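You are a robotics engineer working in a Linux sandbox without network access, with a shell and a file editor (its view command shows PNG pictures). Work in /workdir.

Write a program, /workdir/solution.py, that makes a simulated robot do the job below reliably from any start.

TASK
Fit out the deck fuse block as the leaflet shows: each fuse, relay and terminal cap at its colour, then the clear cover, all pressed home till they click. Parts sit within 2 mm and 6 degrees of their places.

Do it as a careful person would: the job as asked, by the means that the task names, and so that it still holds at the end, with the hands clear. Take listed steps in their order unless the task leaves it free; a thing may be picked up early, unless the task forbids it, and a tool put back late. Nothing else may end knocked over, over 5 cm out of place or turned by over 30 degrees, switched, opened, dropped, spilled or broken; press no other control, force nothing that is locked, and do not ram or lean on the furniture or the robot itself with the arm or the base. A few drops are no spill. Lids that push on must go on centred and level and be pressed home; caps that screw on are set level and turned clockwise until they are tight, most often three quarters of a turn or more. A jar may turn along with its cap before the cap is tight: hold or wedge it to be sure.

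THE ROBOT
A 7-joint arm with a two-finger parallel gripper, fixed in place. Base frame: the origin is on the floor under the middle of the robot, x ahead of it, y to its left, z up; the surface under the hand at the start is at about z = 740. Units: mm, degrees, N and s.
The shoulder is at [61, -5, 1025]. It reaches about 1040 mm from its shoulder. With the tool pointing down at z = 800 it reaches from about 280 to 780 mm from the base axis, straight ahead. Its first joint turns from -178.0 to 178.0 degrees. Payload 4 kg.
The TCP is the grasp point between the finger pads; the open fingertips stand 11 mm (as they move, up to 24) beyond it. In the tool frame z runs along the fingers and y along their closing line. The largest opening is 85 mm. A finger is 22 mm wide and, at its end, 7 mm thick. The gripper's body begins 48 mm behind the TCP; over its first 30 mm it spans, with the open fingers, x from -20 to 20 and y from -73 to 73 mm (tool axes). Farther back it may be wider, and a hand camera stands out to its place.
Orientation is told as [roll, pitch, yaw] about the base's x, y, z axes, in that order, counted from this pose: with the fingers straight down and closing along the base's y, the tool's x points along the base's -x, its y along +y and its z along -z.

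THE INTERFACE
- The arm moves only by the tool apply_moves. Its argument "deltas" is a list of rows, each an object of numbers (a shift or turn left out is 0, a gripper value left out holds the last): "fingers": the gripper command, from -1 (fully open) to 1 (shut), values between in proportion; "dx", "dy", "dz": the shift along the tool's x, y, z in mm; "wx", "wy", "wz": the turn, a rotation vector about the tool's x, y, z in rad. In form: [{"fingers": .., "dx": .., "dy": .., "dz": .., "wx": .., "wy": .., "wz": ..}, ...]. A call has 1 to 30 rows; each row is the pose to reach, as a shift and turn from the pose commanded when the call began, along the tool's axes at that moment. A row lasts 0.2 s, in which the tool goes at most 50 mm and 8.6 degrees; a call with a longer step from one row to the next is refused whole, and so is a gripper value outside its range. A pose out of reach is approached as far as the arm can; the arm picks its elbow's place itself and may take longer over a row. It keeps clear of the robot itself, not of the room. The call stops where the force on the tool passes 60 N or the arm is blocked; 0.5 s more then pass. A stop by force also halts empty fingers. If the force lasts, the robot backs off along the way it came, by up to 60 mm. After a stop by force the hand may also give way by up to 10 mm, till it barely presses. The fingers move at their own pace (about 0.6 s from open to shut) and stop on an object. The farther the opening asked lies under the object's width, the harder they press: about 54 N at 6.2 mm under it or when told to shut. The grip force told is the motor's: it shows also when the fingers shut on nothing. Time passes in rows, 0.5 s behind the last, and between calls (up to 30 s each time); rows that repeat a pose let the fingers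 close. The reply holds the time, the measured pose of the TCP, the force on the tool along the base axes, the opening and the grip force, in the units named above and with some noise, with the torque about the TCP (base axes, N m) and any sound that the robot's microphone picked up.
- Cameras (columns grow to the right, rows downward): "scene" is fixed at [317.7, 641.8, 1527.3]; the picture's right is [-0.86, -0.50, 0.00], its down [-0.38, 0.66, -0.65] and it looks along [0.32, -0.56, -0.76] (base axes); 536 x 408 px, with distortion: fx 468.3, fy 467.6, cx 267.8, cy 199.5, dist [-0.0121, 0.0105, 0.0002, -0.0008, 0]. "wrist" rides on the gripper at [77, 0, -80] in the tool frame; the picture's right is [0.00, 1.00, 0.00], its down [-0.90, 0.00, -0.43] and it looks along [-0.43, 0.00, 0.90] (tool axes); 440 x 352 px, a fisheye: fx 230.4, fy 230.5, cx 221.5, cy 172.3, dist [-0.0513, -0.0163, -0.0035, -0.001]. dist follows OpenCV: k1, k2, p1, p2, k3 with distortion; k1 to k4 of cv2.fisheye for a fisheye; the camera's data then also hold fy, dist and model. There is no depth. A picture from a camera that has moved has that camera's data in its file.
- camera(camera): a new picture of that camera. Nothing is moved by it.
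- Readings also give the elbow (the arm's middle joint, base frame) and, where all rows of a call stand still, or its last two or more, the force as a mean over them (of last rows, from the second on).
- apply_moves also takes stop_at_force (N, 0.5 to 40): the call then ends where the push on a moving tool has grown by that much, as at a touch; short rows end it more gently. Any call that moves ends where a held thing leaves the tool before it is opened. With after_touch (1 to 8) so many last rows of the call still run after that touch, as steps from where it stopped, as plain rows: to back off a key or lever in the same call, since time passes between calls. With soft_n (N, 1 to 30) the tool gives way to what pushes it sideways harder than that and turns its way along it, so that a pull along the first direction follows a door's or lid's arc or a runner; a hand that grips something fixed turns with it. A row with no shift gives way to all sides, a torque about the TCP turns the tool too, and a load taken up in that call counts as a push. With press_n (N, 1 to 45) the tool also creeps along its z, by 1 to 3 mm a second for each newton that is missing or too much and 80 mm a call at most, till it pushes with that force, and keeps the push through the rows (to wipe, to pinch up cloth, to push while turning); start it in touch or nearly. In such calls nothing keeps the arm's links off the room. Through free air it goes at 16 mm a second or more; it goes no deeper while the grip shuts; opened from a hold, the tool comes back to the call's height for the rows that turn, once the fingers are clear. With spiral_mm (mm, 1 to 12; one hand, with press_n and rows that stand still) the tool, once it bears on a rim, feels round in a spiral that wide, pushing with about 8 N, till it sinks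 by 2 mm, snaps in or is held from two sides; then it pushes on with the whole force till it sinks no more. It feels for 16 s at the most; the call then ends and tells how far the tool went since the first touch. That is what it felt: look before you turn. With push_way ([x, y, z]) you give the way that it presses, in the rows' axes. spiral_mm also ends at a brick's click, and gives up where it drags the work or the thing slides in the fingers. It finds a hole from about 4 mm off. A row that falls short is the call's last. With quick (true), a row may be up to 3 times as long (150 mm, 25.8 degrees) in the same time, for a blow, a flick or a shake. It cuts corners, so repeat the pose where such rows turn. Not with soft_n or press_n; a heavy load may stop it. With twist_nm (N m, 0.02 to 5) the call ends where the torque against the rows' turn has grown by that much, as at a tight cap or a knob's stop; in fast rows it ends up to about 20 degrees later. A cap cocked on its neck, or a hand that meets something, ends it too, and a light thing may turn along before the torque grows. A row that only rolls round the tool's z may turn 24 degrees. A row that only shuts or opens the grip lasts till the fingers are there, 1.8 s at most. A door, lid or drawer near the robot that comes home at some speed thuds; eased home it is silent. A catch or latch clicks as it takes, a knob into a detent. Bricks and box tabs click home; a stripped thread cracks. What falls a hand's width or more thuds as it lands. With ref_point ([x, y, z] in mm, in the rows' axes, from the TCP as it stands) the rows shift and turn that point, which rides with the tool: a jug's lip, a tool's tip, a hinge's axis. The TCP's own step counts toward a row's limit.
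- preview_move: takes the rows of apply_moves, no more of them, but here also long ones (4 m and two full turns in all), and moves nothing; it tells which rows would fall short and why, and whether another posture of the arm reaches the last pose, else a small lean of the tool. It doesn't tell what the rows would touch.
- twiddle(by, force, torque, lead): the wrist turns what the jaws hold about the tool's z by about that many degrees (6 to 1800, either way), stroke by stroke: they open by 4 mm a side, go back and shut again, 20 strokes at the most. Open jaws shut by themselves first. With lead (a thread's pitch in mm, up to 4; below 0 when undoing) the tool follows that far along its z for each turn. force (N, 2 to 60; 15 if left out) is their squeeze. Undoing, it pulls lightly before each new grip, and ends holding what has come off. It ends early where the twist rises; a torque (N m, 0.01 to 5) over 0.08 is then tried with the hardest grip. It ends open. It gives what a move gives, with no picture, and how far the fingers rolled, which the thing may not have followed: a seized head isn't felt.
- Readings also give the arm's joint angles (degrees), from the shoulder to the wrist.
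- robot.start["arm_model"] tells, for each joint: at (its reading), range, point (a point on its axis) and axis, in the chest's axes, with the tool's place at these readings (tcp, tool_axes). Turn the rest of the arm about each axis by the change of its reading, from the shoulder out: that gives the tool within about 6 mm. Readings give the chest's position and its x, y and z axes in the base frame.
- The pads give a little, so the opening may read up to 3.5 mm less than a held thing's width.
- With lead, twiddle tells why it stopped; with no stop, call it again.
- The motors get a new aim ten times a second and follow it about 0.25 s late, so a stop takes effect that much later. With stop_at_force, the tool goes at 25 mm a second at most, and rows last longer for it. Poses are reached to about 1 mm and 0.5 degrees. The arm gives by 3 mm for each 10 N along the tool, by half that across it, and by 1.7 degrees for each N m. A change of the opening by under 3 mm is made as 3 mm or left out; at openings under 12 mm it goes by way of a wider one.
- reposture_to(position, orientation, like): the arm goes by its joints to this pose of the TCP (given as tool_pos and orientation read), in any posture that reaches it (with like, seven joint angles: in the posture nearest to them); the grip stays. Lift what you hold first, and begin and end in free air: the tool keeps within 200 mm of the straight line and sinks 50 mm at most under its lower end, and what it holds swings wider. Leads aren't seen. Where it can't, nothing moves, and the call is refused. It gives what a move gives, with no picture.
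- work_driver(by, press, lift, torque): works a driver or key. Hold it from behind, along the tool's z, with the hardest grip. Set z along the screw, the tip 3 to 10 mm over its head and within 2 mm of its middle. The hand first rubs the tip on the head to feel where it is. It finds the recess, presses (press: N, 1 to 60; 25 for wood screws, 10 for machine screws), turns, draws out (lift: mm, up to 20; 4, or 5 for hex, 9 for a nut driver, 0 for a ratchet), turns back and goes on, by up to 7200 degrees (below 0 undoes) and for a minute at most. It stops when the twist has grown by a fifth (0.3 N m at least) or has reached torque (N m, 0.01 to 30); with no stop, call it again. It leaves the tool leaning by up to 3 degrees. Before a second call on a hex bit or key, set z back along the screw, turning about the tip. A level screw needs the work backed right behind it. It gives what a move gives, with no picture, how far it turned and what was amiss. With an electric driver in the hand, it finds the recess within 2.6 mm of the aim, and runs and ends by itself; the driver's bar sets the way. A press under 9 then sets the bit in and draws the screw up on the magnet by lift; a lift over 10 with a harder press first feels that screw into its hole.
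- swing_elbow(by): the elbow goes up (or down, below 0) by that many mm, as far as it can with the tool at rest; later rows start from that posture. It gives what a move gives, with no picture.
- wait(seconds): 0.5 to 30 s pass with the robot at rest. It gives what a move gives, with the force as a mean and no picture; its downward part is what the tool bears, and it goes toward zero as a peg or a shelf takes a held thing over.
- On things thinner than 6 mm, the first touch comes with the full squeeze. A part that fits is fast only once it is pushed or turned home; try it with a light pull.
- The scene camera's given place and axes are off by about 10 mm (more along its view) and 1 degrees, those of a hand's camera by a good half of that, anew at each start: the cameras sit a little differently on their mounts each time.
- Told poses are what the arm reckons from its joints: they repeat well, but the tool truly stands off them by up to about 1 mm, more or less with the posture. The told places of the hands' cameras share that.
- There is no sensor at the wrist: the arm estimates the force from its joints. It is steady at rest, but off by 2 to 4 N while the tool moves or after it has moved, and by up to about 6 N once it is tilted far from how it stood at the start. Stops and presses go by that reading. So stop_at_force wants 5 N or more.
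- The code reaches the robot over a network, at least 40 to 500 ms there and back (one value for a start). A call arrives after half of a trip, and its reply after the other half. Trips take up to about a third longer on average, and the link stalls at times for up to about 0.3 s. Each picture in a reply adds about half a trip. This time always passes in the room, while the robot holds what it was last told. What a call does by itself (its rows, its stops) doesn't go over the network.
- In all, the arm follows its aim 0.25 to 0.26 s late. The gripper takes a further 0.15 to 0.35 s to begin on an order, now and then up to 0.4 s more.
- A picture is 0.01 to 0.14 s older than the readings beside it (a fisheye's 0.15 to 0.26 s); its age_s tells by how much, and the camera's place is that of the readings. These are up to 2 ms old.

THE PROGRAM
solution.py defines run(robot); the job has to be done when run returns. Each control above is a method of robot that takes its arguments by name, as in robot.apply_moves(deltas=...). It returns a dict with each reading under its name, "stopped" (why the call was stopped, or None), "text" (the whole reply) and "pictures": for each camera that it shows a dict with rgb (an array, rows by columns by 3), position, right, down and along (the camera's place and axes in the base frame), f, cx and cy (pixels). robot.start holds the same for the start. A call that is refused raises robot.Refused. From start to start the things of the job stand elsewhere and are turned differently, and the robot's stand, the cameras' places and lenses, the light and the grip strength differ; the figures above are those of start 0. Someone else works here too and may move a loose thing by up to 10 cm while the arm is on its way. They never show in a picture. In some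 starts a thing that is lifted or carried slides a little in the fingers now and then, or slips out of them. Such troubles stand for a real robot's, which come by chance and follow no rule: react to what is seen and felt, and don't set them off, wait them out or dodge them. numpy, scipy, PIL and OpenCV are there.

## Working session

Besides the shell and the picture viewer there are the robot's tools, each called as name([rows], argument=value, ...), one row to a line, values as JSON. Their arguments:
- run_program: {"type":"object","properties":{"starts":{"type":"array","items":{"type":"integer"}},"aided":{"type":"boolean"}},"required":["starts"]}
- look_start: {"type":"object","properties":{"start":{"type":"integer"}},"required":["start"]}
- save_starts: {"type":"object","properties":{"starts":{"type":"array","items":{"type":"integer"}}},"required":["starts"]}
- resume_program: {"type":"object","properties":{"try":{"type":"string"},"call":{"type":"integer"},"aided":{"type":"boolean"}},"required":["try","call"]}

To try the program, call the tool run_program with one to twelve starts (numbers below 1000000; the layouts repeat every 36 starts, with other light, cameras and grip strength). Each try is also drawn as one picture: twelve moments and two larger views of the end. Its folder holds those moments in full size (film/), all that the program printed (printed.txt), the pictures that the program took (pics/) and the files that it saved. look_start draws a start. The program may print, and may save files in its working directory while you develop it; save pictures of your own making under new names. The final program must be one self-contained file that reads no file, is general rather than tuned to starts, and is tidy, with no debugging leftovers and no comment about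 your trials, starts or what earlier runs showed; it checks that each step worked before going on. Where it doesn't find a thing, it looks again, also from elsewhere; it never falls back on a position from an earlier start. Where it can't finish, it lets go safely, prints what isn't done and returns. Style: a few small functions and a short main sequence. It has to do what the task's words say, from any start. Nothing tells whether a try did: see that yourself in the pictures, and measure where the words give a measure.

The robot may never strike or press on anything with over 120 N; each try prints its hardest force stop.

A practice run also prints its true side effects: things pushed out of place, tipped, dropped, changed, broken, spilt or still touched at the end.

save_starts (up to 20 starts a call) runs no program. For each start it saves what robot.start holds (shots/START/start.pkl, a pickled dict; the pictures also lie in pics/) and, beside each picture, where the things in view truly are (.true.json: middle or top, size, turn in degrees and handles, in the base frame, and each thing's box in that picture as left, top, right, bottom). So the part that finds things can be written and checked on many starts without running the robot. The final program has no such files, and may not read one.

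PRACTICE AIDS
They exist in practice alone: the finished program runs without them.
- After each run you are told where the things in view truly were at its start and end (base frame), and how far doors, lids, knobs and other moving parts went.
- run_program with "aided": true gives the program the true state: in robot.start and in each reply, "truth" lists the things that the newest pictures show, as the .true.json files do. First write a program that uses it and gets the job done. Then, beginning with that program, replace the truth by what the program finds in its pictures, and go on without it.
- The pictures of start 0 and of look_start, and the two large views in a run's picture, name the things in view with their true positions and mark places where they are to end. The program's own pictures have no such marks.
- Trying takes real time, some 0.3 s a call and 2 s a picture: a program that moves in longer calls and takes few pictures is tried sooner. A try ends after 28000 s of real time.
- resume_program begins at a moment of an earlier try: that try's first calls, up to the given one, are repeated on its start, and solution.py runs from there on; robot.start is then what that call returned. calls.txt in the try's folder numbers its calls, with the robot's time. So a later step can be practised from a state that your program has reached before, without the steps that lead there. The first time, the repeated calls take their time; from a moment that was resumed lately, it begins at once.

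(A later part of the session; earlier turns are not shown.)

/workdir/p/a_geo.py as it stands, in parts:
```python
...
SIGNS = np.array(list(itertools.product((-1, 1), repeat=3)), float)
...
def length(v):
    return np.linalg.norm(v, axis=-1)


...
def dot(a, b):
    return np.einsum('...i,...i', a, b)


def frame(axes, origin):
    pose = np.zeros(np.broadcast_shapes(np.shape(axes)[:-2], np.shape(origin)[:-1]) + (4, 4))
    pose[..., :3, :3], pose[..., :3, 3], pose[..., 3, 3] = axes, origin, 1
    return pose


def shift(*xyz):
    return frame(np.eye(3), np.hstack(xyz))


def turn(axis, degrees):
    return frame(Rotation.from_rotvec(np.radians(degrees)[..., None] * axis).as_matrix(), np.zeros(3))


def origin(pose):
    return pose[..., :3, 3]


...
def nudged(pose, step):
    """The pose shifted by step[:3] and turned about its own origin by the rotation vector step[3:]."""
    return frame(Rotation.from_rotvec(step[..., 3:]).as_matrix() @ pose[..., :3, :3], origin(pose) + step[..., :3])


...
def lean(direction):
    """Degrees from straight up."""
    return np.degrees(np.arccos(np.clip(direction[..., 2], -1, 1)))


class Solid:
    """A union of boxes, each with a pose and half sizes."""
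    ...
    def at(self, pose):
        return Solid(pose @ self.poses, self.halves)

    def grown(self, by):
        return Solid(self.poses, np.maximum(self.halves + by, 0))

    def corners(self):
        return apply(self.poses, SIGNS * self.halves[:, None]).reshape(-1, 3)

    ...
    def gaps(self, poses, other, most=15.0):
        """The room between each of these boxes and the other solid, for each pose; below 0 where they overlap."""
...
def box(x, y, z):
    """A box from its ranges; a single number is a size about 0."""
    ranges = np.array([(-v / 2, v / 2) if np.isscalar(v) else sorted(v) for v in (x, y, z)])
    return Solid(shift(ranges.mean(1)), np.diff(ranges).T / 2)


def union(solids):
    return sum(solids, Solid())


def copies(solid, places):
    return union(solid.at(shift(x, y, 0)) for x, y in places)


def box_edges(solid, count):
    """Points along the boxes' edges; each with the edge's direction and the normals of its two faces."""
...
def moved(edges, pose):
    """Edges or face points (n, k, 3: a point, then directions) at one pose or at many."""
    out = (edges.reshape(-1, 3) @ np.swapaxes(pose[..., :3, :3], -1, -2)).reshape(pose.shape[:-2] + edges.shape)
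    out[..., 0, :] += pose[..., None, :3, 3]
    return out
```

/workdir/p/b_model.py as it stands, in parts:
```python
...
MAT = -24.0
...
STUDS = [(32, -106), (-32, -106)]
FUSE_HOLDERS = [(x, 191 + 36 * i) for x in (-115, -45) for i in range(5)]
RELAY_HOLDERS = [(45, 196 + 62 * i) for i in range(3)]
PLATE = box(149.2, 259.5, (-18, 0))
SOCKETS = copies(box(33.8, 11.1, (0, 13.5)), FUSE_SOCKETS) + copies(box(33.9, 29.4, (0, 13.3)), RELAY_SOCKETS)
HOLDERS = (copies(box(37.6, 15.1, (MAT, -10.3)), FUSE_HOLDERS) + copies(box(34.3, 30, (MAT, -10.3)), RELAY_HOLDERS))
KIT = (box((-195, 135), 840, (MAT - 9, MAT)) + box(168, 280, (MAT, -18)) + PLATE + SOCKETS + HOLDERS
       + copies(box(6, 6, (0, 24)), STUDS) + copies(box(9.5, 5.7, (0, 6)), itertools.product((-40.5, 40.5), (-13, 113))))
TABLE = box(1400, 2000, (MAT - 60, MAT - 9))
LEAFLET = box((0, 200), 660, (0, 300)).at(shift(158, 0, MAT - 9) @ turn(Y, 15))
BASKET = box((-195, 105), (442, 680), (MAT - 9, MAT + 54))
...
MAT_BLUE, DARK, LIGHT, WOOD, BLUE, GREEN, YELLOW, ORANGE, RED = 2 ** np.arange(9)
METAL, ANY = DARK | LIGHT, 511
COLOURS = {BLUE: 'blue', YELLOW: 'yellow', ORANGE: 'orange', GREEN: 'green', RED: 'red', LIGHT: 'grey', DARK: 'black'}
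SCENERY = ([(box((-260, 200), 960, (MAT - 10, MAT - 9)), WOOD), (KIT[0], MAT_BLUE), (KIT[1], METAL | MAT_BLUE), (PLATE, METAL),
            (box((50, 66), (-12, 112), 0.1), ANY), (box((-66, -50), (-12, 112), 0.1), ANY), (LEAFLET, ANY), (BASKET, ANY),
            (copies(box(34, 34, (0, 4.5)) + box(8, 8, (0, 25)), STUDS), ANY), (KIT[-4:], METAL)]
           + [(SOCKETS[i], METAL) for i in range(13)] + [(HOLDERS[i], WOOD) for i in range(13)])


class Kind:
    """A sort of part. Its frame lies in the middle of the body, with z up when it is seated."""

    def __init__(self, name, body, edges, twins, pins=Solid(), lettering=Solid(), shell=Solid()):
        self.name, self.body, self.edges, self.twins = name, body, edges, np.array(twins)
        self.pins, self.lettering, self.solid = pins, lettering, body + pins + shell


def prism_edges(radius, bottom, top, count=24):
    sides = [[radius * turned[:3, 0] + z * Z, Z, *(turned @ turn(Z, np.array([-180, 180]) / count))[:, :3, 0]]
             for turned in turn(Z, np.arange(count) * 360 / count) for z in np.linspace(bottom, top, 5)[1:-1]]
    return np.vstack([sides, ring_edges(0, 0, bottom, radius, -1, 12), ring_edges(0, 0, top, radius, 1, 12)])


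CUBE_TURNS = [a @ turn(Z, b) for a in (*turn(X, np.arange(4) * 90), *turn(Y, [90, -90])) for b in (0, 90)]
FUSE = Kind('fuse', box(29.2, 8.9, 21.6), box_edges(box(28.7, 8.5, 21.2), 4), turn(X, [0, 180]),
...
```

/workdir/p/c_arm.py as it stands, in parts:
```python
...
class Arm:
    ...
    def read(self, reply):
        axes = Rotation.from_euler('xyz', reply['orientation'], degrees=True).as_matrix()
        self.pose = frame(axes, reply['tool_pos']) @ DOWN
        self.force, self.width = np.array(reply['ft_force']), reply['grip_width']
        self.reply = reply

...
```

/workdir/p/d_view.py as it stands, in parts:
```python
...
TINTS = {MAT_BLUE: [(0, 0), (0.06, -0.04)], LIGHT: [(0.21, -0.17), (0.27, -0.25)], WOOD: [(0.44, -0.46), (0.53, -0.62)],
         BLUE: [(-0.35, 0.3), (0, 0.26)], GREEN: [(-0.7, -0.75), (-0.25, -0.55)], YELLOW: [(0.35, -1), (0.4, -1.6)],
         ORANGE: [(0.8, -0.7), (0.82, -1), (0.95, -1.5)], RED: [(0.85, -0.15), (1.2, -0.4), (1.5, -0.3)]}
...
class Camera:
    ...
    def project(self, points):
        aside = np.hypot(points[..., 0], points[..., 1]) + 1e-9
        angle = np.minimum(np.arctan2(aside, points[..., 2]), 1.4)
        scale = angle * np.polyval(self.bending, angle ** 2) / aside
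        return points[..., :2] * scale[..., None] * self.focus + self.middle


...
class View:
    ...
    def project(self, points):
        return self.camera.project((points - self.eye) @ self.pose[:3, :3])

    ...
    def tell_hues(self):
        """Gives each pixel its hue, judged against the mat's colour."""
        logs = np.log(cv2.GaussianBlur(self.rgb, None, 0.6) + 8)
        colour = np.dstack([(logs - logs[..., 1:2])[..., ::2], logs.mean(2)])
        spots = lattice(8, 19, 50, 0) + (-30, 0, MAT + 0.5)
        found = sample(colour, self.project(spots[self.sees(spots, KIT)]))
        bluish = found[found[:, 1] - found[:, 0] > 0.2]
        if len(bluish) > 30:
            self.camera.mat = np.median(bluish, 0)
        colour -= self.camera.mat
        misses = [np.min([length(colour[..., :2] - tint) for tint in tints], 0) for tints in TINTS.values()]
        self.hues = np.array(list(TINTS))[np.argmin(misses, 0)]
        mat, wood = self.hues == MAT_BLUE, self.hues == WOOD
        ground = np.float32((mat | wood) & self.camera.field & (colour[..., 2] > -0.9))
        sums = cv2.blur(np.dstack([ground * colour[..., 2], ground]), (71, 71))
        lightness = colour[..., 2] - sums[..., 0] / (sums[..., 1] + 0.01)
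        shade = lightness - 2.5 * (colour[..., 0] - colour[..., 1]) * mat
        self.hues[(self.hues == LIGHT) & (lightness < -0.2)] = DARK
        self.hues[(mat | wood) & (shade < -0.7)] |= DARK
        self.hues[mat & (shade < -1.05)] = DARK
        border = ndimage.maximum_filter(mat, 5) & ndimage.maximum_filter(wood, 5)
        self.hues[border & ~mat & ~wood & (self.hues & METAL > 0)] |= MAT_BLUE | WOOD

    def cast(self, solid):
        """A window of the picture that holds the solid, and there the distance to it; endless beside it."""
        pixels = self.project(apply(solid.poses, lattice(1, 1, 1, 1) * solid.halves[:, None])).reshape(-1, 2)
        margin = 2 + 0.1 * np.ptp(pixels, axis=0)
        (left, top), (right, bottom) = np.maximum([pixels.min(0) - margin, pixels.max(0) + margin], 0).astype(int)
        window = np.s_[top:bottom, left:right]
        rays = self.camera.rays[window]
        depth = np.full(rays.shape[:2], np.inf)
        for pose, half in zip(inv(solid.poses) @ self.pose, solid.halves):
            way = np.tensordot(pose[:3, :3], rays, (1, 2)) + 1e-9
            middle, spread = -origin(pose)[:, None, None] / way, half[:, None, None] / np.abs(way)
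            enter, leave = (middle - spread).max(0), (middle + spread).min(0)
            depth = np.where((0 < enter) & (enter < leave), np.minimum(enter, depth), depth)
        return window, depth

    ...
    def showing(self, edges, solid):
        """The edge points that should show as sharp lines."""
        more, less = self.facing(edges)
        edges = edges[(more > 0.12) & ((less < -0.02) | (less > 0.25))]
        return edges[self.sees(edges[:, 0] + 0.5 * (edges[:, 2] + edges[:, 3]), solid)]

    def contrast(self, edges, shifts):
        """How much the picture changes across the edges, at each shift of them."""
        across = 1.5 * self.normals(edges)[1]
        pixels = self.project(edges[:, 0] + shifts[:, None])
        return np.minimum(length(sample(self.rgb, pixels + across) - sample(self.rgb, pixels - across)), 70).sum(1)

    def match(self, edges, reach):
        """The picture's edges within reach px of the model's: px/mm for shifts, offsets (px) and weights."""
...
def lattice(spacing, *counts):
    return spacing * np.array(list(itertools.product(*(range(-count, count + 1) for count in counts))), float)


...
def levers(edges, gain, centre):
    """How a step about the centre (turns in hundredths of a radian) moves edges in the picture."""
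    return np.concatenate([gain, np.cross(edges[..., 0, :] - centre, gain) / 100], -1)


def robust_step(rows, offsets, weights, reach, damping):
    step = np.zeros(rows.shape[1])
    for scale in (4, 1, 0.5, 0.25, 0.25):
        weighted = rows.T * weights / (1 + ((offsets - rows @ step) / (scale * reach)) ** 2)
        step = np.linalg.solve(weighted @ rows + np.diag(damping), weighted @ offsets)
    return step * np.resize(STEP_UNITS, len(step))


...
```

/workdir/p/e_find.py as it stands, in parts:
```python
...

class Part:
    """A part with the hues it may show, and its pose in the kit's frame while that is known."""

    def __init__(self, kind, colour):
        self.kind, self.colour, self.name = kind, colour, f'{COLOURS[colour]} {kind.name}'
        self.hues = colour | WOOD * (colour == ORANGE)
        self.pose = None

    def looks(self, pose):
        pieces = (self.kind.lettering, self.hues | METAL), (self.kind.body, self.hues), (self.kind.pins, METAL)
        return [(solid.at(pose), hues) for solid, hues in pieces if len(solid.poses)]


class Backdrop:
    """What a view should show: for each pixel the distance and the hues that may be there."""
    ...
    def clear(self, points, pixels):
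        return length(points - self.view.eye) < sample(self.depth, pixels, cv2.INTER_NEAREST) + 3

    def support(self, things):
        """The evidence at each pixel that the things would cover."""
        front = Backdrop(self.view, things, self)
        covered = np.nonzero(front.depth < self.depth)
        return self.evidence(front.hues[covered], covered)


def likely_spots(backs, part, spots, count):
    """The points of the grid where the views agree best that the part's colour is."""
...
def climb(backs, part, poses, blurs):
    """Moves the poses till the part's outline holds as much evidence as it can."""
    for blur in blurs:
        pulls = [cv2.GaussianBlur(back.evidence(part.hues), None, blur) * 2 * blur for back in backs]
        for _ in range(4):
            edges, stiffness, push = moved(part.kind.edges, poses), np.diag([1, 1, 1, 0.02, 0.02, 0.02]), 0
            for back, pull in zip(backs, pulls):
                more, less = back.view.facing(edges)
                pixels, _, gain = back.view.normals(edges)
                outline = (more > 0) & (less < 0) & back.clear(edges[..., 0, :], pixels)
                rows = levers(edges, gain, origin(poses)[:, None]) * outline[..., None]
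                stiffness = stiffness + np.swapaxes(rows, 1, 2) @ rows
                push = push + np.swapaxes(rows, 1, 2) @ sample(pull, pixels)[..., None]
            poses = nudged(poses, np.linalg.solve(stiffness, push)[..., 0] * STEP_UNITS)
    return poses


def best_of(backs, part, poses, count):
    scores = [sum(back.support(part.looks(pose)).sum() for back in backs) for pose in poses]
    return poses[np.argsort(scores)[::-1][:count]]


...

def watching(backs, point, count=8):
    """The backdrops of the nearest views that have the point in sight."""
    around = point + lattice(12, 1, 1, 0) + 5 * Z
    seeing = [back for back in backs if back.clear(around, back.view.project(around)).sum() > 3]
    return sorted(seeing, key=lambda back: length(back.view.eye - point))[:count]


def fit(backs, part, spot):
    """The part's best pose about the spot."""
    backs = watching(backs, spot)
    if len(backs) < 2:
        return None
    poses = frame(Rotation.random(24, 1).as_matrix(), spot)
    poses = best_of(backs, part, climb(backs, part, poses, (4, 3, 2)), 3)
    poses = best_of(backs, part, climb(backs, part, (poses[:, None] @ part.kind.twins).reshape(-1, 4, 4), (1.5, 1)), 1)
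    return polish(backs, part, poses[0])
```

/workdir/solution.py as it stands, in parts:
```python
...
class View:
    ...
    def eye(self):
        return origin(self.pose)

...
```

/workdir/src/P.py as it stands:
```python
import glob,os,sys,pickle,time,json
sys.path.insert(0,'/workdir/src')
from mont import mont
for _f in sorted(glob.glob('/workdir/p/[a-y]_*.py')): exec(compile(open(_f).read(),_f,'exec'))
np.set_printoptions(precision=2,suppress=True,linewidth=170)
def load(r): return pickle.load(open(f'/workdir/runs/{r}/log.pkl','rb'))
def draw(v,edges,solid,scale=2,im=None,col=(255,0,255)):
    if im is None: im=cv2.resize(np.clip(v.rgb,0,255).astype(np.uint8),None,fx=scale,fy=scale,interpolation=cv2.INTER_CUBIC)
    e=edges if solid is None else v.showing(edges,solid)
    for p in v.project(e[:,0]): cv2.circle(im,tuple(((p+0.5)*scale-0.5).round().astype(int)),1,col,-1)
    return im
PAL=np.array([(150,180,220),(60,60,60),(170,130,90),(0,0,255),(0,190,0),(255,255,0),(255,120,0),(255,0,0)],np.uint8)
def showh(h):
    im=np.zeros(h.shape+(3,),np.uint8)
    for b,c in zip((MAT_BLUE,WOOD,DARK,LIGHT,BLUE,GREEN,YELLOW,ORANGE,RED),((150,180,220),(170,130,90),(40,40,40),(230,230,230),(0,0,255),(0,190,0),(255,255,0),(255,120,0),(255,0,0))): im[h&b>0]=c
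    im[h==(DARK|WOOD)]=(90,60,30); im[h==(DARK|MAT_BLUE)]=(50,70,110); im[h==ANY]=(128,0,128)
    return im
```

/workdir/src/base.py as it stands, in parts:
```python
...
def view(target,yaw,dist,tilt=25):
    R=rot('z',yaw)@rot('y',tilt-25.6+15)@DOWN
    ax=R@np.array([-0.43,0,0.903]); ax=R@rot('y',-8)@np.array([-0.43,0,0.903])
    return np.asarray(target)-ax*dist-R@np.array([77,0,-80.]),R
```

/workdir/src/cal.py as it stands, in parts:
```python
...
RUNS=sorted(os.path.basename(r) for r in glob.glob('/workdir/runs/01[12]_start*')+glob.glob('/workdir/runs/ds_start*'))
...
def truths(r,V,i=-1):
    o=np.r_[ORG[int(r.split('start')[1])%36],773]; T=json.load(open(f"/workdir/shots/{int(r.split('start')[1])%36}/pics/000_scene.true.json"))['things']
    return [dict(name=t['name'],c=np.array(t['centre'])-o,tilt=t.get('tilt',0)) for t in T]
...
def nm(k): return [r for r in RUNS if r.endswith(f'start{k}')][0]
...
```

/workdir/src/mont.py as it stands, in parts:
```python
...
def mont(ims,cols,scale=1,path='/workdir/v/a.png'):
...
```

View /workdir/v/a.png

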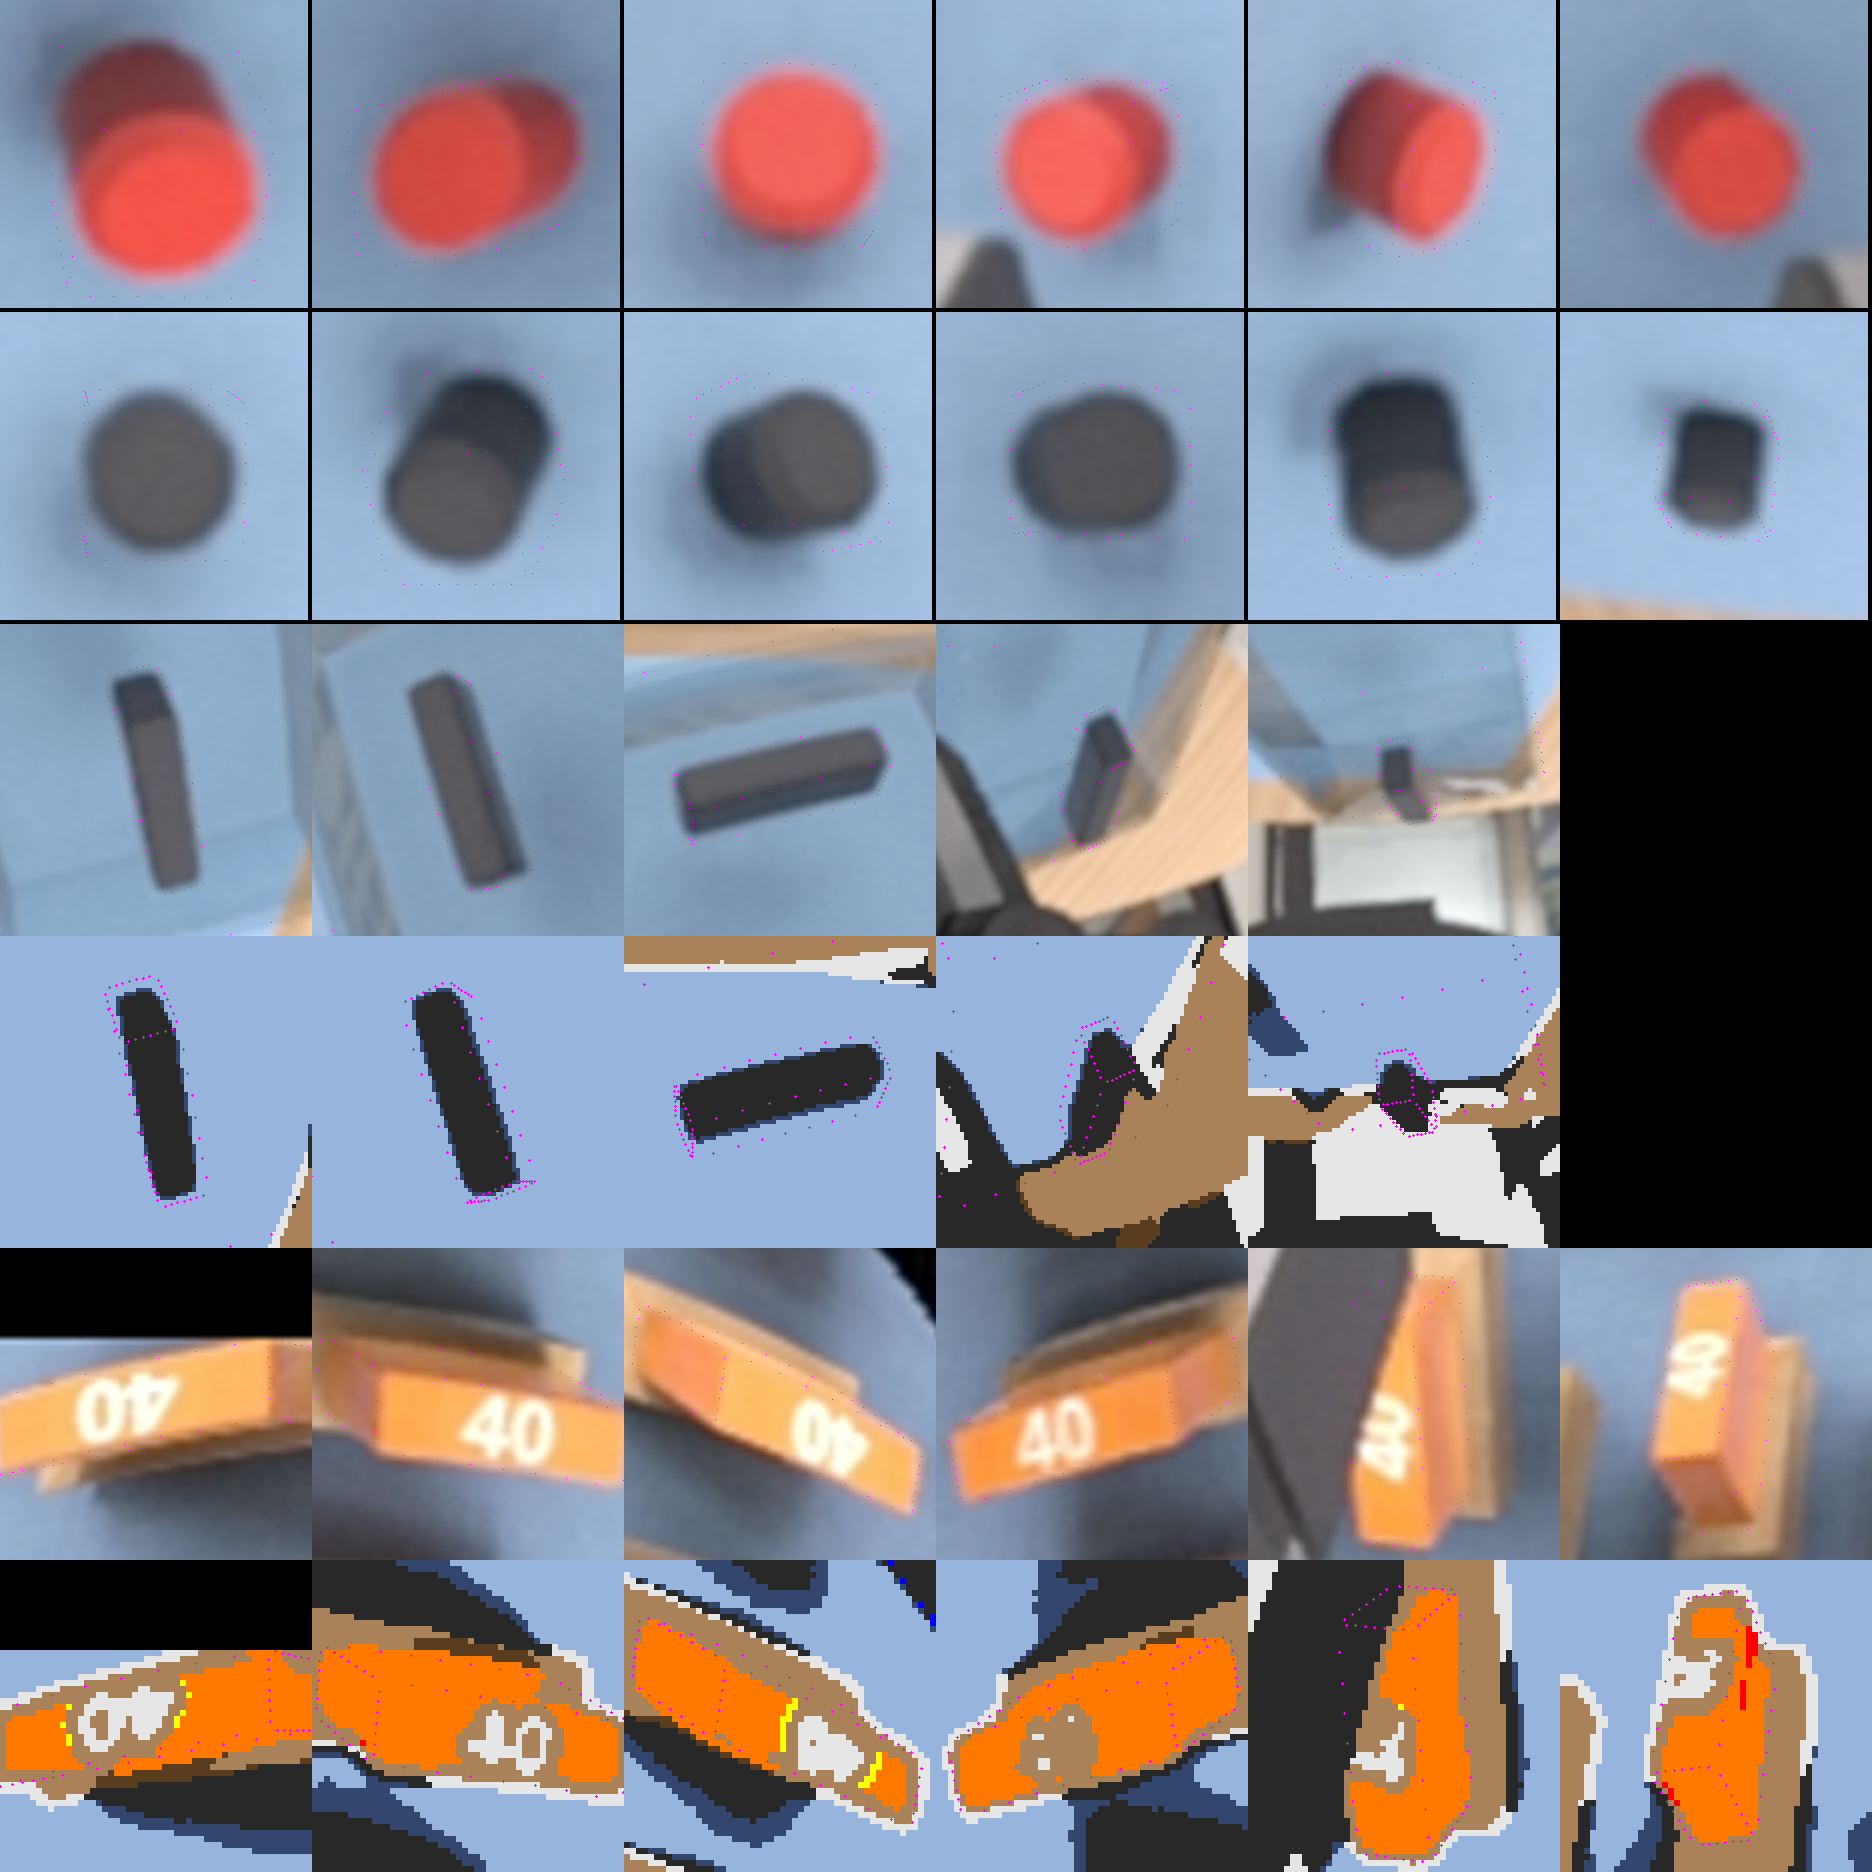

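```bash
cd /workdir; python - <<'E'
s=open('p/d_view.py').read()
a=s.index("        misses = [np.min("); b=s.index("    def cast(self")
s=s[:a]+'''        misses = np.array([np.min([length(colour[..., :2] - tint) for tint in tints], 0) for tints in TINTS.values()])
        hues = np.array(list(TINTS), np.int16)[np.argmin(misses, 0)]
        mat, wood, grey = hues == MAT_BLUE, hues == WOOD, hues == LIGHT
        ground = np.float32((mat | wood) & self.camera.field & (colour[..., 2] > -0.9))
        sums = cv2.blur(np.dstack([ground * colour[..., 2], ground]), (71, 71))
        shade = colour[..., 2] - sums[..., 0] / (sums[..., 1] + 0.01) - 2.5 * (colour[..., 0] - colour[..., 1]) * mat
        hues[grey & (shade < -0.2) | mat & (shade < -1.05)] = DARK
        hues[(mat | wood) & (shade < -0.7)] |= DARK
        hues[wood & (misses[list(TINTS).index(ORANGE)] < 0.25)] |= ORANGE
        hues[grey & ndimage.maximum_filter(mat, 5) & ndimage.maximum_filter(wood, 5)] |= MAT_BLUE | WOOD
        self.hues = hues

'''+s[b:]
open('p/d_view.py','w').write(s)
s=open('p/b_model.py').read()
a=s.index("SCENERY = ("); b=s.index("class Kind:")
s=s[:a]+'''SCENERY = ([(box((-260, 200), 960, (MAT - 10, MAT - 9)), WOOD), (KIT[0], MAT_BLUE), (KIT[1], METAL | MAT_BLUE),
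            (PLATE, METAL), (KIT[-4:], METAL), (copies(box(16, (-12, 112), 0.1), [(-58, 0), (58, 0)]), ANY),
            (copies(box(34, 34, (0, 4.5)) + box(8, 8, (0, 25)), STUDS), ANY), (LEAFLET, ANY), (BASKET, ANY),
            (copies(box(44, (180, 346), (MAT, MAT + 0.1)), [(-115, 0), (-45, 0)]), MAT_BLUE | DARK)]
           + [(SOCKETS[i], METAL) for i in range(13)] + [(HOLDERS[i], WOOD) for i in range(13)])


'''+s[b:]
a=s.index("class Kind:"); b=s.index("def prism_edges")
s=s[:a]+'''class Kind:
    """A sort of part. Its frame lies in the middle of the body, with z up when it is seated."""

    def __init__(self, name, body, edges, twins, rests, holders=(), pins=Solid(), lettering=Solid(), shell=Solid()):
        self.name, self.body, self.edges, self.twins = name, body, edges, np.array(twins)
        self.pins, self.lettering, self.solid = pins, lettering, body.grown(0.3) + pins + shell
        self.rests = np.array([shift(0, 0, MAT - self.solid.at(rest).corners()[:, 2].min()) @ rest for rest in rests])
        self.holders = shift(np.reshape([(x, y, body.halves[0, 2] - 10.3) for x, y in holders], (-1, 3)))


'''+s[b:]
a=s.index("CUBE_TURNS =")
s=s[:a]+'''def cylinder(radius, bottom, top):
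    return union(box(1.96 * radius, 0.8 * radius, (bottom, top)).at(turn(Z, angle)) for angle in (0, 45, 90, 135))


FACES_DOWN = np.vstack([turn(X, [0, 180, 90, -90]), turn(Y, [90, -90])])
FUSE = Kind('fuse', box(28.7, 8.5, 21.2), box_edges(box(28.7, 8.5, 21.2), 4), FACES_DOWN[:2], FACES_DOWN[2:4],
            FUSE_HOLDERS, copies(box(8, 0.8, (-23.3, -10.6)), [(-8.15, 0), (8.15, 0)]), box(16, 8, (10.6, 10.7)))
RELAY = Kind('relay', box(27.3, 27.3, 24.3), box_edges(box(27.3, 27.3, 24.3), 4),
             np.vstack([FACES_DOWN, FACES_DOWN @ turn(Z, 90)]), FACES_DOWN[1:], RELAY_HOLDERS,
             copies(box(6.3, 0.8, (-23.9, -12.2)), 7.4 * SIGNS[:4, 1:]), box(21, 21, (12.2, 12.3)))
CAP = Kind('cap', cylinder(10.7, -12.2, 9.3) + cylinder(8.7, 9.3, 11.7), prism_edges(10.8, -12.3, 10), FACES_DOWN,
           FACES_DOWN[:3])
COVER = Kind('cover', box(10.8, 47.5, 19), box_edges(box(10.8, 47.5, 19), 5), FACES_DOWN[:2], FACES_DOWN[:1],
             shell=box(98, 139, (-51, -10)))
'''
open('p/b_model.py','w').write(s)
s=open('p/a_geo.py').read()
s=s.replace("np.eye(3), np.hstack(xyz))","np.eye(3), xyz if len(xyz) == 3 else xyz[0])")
open('p/a_geo.py','w').write(s)
s=open('p/e_find.py').read()
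s=s.replace("self.hues = colour | WOOD * (colour == ORANGE)","self.hues = METAL if colour == LIGHT else colour")
s=s.replace("self.hues | METAL), (self.kind.body","self.hues | METAL | WOOD), (self.kind.body")
a=s.index("def best_of"); b=s.index("def watching")
s=s[:a]+'''def edge_matches(backs, part, pose, reach):
    rows, found = [], []
    for back in backs:
        edges = back.showing(moved(part.kind.edges, pose))
        gain, offsets, weights = back.view.match(edges, reach)
        rows.append(levers(edges, gain, origin(pose)))
        found.append(np.c_[offsets, weights])
    return np.vstack(rows), *np.vstack(found).T


def polish(backs, part, pose, damping=FREE):
    """Fits the part's edges to the pictures' edges."""
    for reach in (2.5, 2, 1.5, 1.25):
        pose = nudged(pose, robust_step(*edge_matches(backs, part, pose, reach), reach, damping))
    return pose


def print_contrast(back, pose):
    """How much a relay's top shows two lines of print along its y, with a gap between them."""
    strokes = [back.showing(moved(np.array([[(x, y, 12.2), X, Z, -Z] for y in range(-8, 9, 2)]), pose)) for x in (-5, 0, 5)]
    return np.dot([0.5, -1, 0.5], [back.view.contrast(edges, np.zeros((1, 3)))[0] for edges in strokes])


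def merit(backs, part, pose):
    """How well a pose agrees with the pictures' hues, edges and print, and how little it reaches into the kit."""
    score = sum(back.support(part.looks(pose)).sum() for back in backs)
    _, offsets, weights = edge_matches(backs, part, pose, 1.5)
    score += 6 * np.sum(np.minimum(2 * weights, 1) * np.exp(-(offsets / 0.7) ** 2) - 0.4)
    if part.kind is RELAY:
        score += 0.3 * sum(print_contrast(back, pose) for back in backs)
    sunk = -min(part.kind.body.gaps(pose, KIT).min(), part.kind.solid.gaps(pose, KIT[0] + TABLE).min())
    return score / len(backs) - 15 * max(sunk - 1.5, 0)


def settled(part, pose):
    """The pose laid level on the mat on its lowest face, or on the nearest such face that it can rest on."""
    rest = max(part.kind.rests, key=lambda rest: dot(rest[2, :3], pose[2, :3]))
    spin = pose[:3, :3] @ rest[:3, :3].T
    yaw = np.degrees(np.arctan2(spin[1, 0] - spin[0, 1], spin[0, 0] + spin[1, 1]))
    return shift(origin(pose) * (1, 1, 0)) @ turn(Z, yaw) @ rest


'''+s[b:]
a=s.index("def fit(")
s=s[:a]+'''def fit(backs, part, spot):
    """The part's best pose about the spot, and its merit."""
    backs = watching(backs, spot)
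    if len(backs) < 2:
        return -np.inf, None
    poses = climb(backs, part, frame(Rotation.random(24, 1).as_matrix(), spot), (4, 3, 2))
    poses = sorted(poses, key=lambda pose: -sum(back.support(part.looks(pose)).sum() for back in backs))[:2]
    poses = climb(backs, part, np.vstack([pose @ part.kind.twins for pose in poses]), (1.5, 1))
    poses = sorted(poses, key=lambda pose: -merit(backs, part, pose))[:4]
    held = [polish(backs, part, pose) for pose in part.kind.holders if length(origin(pose) - spot) < 20]
    resting = [polish(backs, part, settled(part, pose), FLAT) for pose in poses]
    free = [polish(backs, part, pose) for pose in poses]
    return max(((merit(backs, part, pose) + bonus, pose) for poses, bonus in ((held, 15), (resting, 15), (free, 0))
                for pose in poses), key=lambda pair: pair[0])
'''
s=s.replace("np.diag([1, 1, 1, 0.02, 0.02, 0.02])","np.diag(FREE)")
s=s.replace("class Part:","FREE, FLAT = np.array([1, 1, 1, 0.02, 0.02, 0.02]), np.array([1, 1, 1e9, 1e9, 1e9, 0.02])\n\n\nclass Part:").replace("parts\n\n\nFREE","parts\n\nFREE")
s=s.replace("    def support(self",'''    def showing(self, edges):
        edges = self.view.showing(edges, Solid())
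        return edges[self.clear(edges[:, 0], self.view.project(edges[:, 0]))]

    def support(self''')
open('p/e_find.py','w').write(s)
E
cd src; cat > t16.py <<'E'
from cal import *
G=(lattice(5,42,88,8)+(-25,0,10)).reshape(85,177,17,3)
for r in ([nm(k) for k in sys.argv[1:]] or RUNS):
    B=backs(r); T=truths(r,None)
    parts=[Part(RELAY,c) for c in (LIGHT,DARK,DARK)]+[Part(FUSE,c) for c in (BLUE,YELLOW,ORANGE,GREEN,RED) for _ in (0,1)]+[Part(CAP,RED),Part(COVER,DARK),Part(CAP,DARK)]
    t=time.time(); low=[]
    for i,p in enumerate(parts):
        S=likely_spots(B,p,G,3 if p.colour in(DARK,RED) else 1)
        P=[fit(B,p,s) for s in S]; sc=[a for a,_ in P]
        p.pose=P[np.argmax(sc)][1]; low.append(int(max(sc)))
        sup=[b.support(p.looks(p.pose)) for b in B]
        worst=max((e==-1).mean() for e in sup if len(e)>100)
        B=[Backdrop(b.view,p.looks(p.pose),b) for b in B]
        c=origin(p.pose@shift(0,0,{FUSE:-6.25,RELAY:-5.7,CAP:0,COVER:-20.5}[p.kind]))
        tt=min([t for t in T if t['name'].endswith(p.kind.name) and (p.kind is COVER or t['name'].startswith(p.name.split()[0]))],key=lambda t:length(t['c']-c))
        dl=abs(lean(p.pose[:3,2])-tt['tilt'])
        if length(c-tt['c'])>1.6 or dl>4 or worst>0.3: print('  ',i,p.name,origin(p.pose),lean(p.pose[:3,2]).round(1),'err',c-tt['c'],tt['tilt'],np.round(sc),round(worst,2))
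    print(r,round(time.time()-t,1),low)
    pickle.dump([(p.name,p.pose) for p in parts],open(f'/workdir/runs/{r}/poses.pkl','wb'))
E
export OMP_NUM_THREADS=1; (python t16.py 14 6 0 11 12 16 20 > /tmp/a.txt 2>&1 &  python t16.py 23 29 31 33 34 35 9 >/tmp/b.txt 2>&1; wait); cat /tmp/a.txt /tmp/b.txt
```

```text
   4 blue fuse [-54.09 208.68   0.55] 0.1 err [-0.09 -0.32  0.3 ] 0 [399.] 0.33
011_start14 26.7 [1412, 1341, 1116, 418, 399, 805, 629, 638, 441, 690, 570, 597, 584, 390, 550, 247]
   6 yellow fuse [-125.6   408.67  -18.02] 87.4 err [ 0.81 -0.75  1.7 ] 90 [588.] 0.13
   14 black cover [  29.05 -288.34   28.35] 173.7 err [-0.26  1.87 41.73] 0 [-429.  385. -910.] 1.0
011_start6 28.1 [1297, 1121, 1104, 656, 429, 634, 587, 643, 479, 614, 700, 626, 441, 422, 385, 230]
012_start0 29.1 [1671, 1318, 1092, 496, 446, 771, 830, 802, 579, 731, 814, 696, 651, 376, 453, 282]
   2 black relay [  12.94 -265.5    21.39] 143.3 err [ -74.82 -462.58   35.97] 90 [-107.  -61.  -73.] 0.73
   6 yellow fuse [-86.3  428.67 -22.74] 109.4 err [0.23 0.35 0.33] 111 [477.] 0.4
   14 black cover [-118.11 -267.23   27.  ] 0.0 err [-128.11   -7.23   -0.5 ] 0 [-577. -973. -649.] 1.0
012_start11 29.5 [1555, 1216, -60, 499, 438, 666, 477, 507, 466, 849, 619, 668, 644, 352, -576, 219]
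   14 black cover [  22.9  -239.05   28.69] 176.5 err [-1.34 -0.03 42.15] 0 [-394.  470. -286.] 0.24
   15 black cap [-146.48 -264.02  -12.08] 4.0 err [-0.48 -0.02 -0.08] 0 [206.  13. -64.] 0.15
012_start12 30.9 [1617, 1269, 1059, 573, 486, 724, 610, 566, 579, 658, 637, 717, 610, 307, 470, 205]
   8 orange fuse [-44.91 263.09   0.41] 0.2 err [0.08 0.09 0.16] 0 [482.] 0.33
   14 black cover [  31.03 -267.07   28.5 ] 179.1 err [ 0.13 -0.39 41.99] 0 [-541.  516.  -inf] 0.22
012_start16 31.0 [1355, 1276, 1093, 778, 443, 779, 767, 566, 481, 993, 673, 626, 543, 381, 516, 263]
012_start20 31.8 [1648, 1508, 1360, 587, 525, 872, 656, 760, 587, 934, 633, 843, 615, 387, 529, 367]
   3 blue fuse [-117.01  149.03  -19.45] 90.0 err [-0.39 -0.19  0.55] 90 [622.] 0.64
   13 red cap [-120.82 -158.14  -12.  ] 180.0 err [ 0.18  0.86 -0.  ] 0 [ 363. -155. -465.] 0.0
   14 black cover [  51.71 -259.49   28.82] 177.4 err [-0.27  1.46 42.29] 0 [-427.  480. -813.] 0.24
012_start23 29.1 [1264, 1247, 914, 622, 565, 782, 707, 554, 602, 981, 785, 644, 593, 363, 480, 237]
   14 black cover [  21.84 -273.87   28.29] 172.7 err [-0.87  2.63 41.62] 0 [-598.  496. -192.] 0.21
012_start29 28.3 [1253, 1106, 1089, 716, 423, 797, 723, 597, 506, 904, 733, 673, 590, 348, 495, 285]
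   0 grey relay [ 77.07 248.61 -10.05] 90.0 err [ 0.29  0.31 -0.05] 90 [1062.] 1.0
   2 black relay [148.06 177.32 -11.55] 180.0 err [-1.94 -1.68  9.15] 180 [ 84. -50. -63.] 0.22
012_start31 27.8 [1062, 1168, 83, 680, 436, 748, 531, 505, 428, 605, 596, 636, 623, 341, 409, 256]
   0 grey relay [ 88.88 262.53  -9.74] 168.2 err [ 5.01 -1.73  5.84] 90 [1169.] 0.11
   14 black cover [  59.87 -249.8    28.59] 177.8 err [-0.81 -0.21 42.07] 0 [-583.  480. -846.] 0.22
012_start33 29.0 [1168, 1305, 1017, 492, 545, 850, 692, 815, 605, 921, 777, 698, 621, 403, 480, 325]
   2 black relay [121.06 181.84 -11.55] 180.0 err [5.06 0.84 4.15] 90 [ 802. -163.  -98.] 0.11
   14 black cover [  10.02 -259.61   28.95] 177.0 err [-0.72 -0.41 42.42] 0 [-546.  499. -693.] 0.2
   15 black cap [ -70.42 -283.28  -11.88] 4.0 err [-0.42 -0.28  0.12] 0 [274.  21.  32.] 0.15
012_start34 29.5 [1525, 1315, 801, 391, 350, 829, 628, 840, 508, 894, 677, 698, 613, 412, 499, 274]
   14 black cover [   9.99 -260.09   28.29] 177.4 err [-0.55 -0.84 41.77] 0 [-448.  459. -845.] 0.19
012_start35 30.8 [1591, 1395, 1188, 599, 460, 699, 544, 967, 594, 852, 656, 719, 625, 456, 459, 275]
   2 black relay [ 16.24 408.64 -11.55] 180.0 err [1.24 4.64 4.15] 90 [ 964. -136.  -26.] 0.23
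   3 blue fuse [-153.97  191.85  -19.45] 90.0 err [ 0.8  -0.5   0.55] 90 [544.] 0.3
   14 black cover [  59.83 -289.83   28.75] 176.5 err [-0.76 -0.92 42.21] 0 [-470.  416. -669.] 0.16
012_start9 33.1 [1601, 1272, 964, 544, 488, 754, 779, 595, 598, 951, 956, 720, 628, 426, 415, 223]
```

```bash
cd /workdir/src; cat > t21.py <<'E'
from cal import *
ims=[]
for k in (9,20):
    B=backs(nm(k))
    for i in (21,22,13,14):
        v=B[i].view; s=3
        im=cv2.resize((255*(v.rgb/255)**0.7).astype(np.uint8),None,fx=s,fy=s,interpolation=cv2.INTER_CUBIC)
        for y,z,c in ((445,27,(255,0,0)),(450,-33,(0,255,0)),(460,-33,(0,0,255)),(470,-33,(255,255,0)),(420,-24,(255,0,255))):
            for p in v.project(np.array([(x,y,z) for x in range(-190,101,10)],float)): cv2.circle(im,tuple(((p+0.5)*s-0.5).round().astype(int)),2,c,-1)
        c=v.project(np.array([-40,450,-10.]))*s
        x0=int(np.clip(c[0]-450,0,420)); y0=int(np.clip(c[1]-200,0,650))
        ims.append(im[y0:y0+400,x0:x0+900]); print(v.eye)
mont(ims,2)
E
python t21.py; python - <<'E'
import json,numpy as np
O=np.load('/workdir/src/origins.npy')
for k in range(36):
    T=json.load(open(f'/workdir/shots/{k}/pics/000_scene.true.json'))['things']
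    print(k,O[k],[ (t['name'][:6],(np.array(t['centre'])-np.r_[O[k],773]).tolist(),t['size'],t['yaw']) for t in T if 'leaf' in t['name'] or 'basket' in t['name']])
E
```

```text
[ 57.9  272.17 128.02]
[-96.65 281.42 129.27]
[ 63.61 442.8  128.82]
[-91.53 452.72 129.26]
[ 61.28 272.85 131.31]
[-94.42 282.51 130.78]
[ 64.86 424.44 130.71]
[-89.81 434.54 131.  ]
0 [675  45] []
1 [ 625 -155] []
2 [ 675 -155] []
3 [ 625 -255] []
4 [675 -55] []
5 [ 625 -155] []
6 [ 625 -255] []
7 [ 625 -205] []
8 [ 625 -155] []
9 [ 625 -105] []
10 [ 675 -155] []
11 [ 625 -255] []
12 [ 625 -155] []
13 [ 625 -155] []
14 [ 725 -105] []
15 [ 675 -105] []
16 [ 625 -155] []
17 [ 675 -255] []
18 [ 625 -105] []
19 [ 625 -155] []
20 [ 625 -255] []
21 [ 675 -205] []
22 [675 -55] []
23 [725 -55] []
24 [ 625 -105] []
25 [675 -55] []
26 [ 675 -255] []
27 [ 625 -205] []
28 [ 675 -155] []
29 [ 675 -255] []
30 [ 625 -105] []
31 [ 625 -105] []
32 [675 -55] []
33 [ 625 -205] []
34 [ 625 -105] []
35 [ 625 -105] []
```

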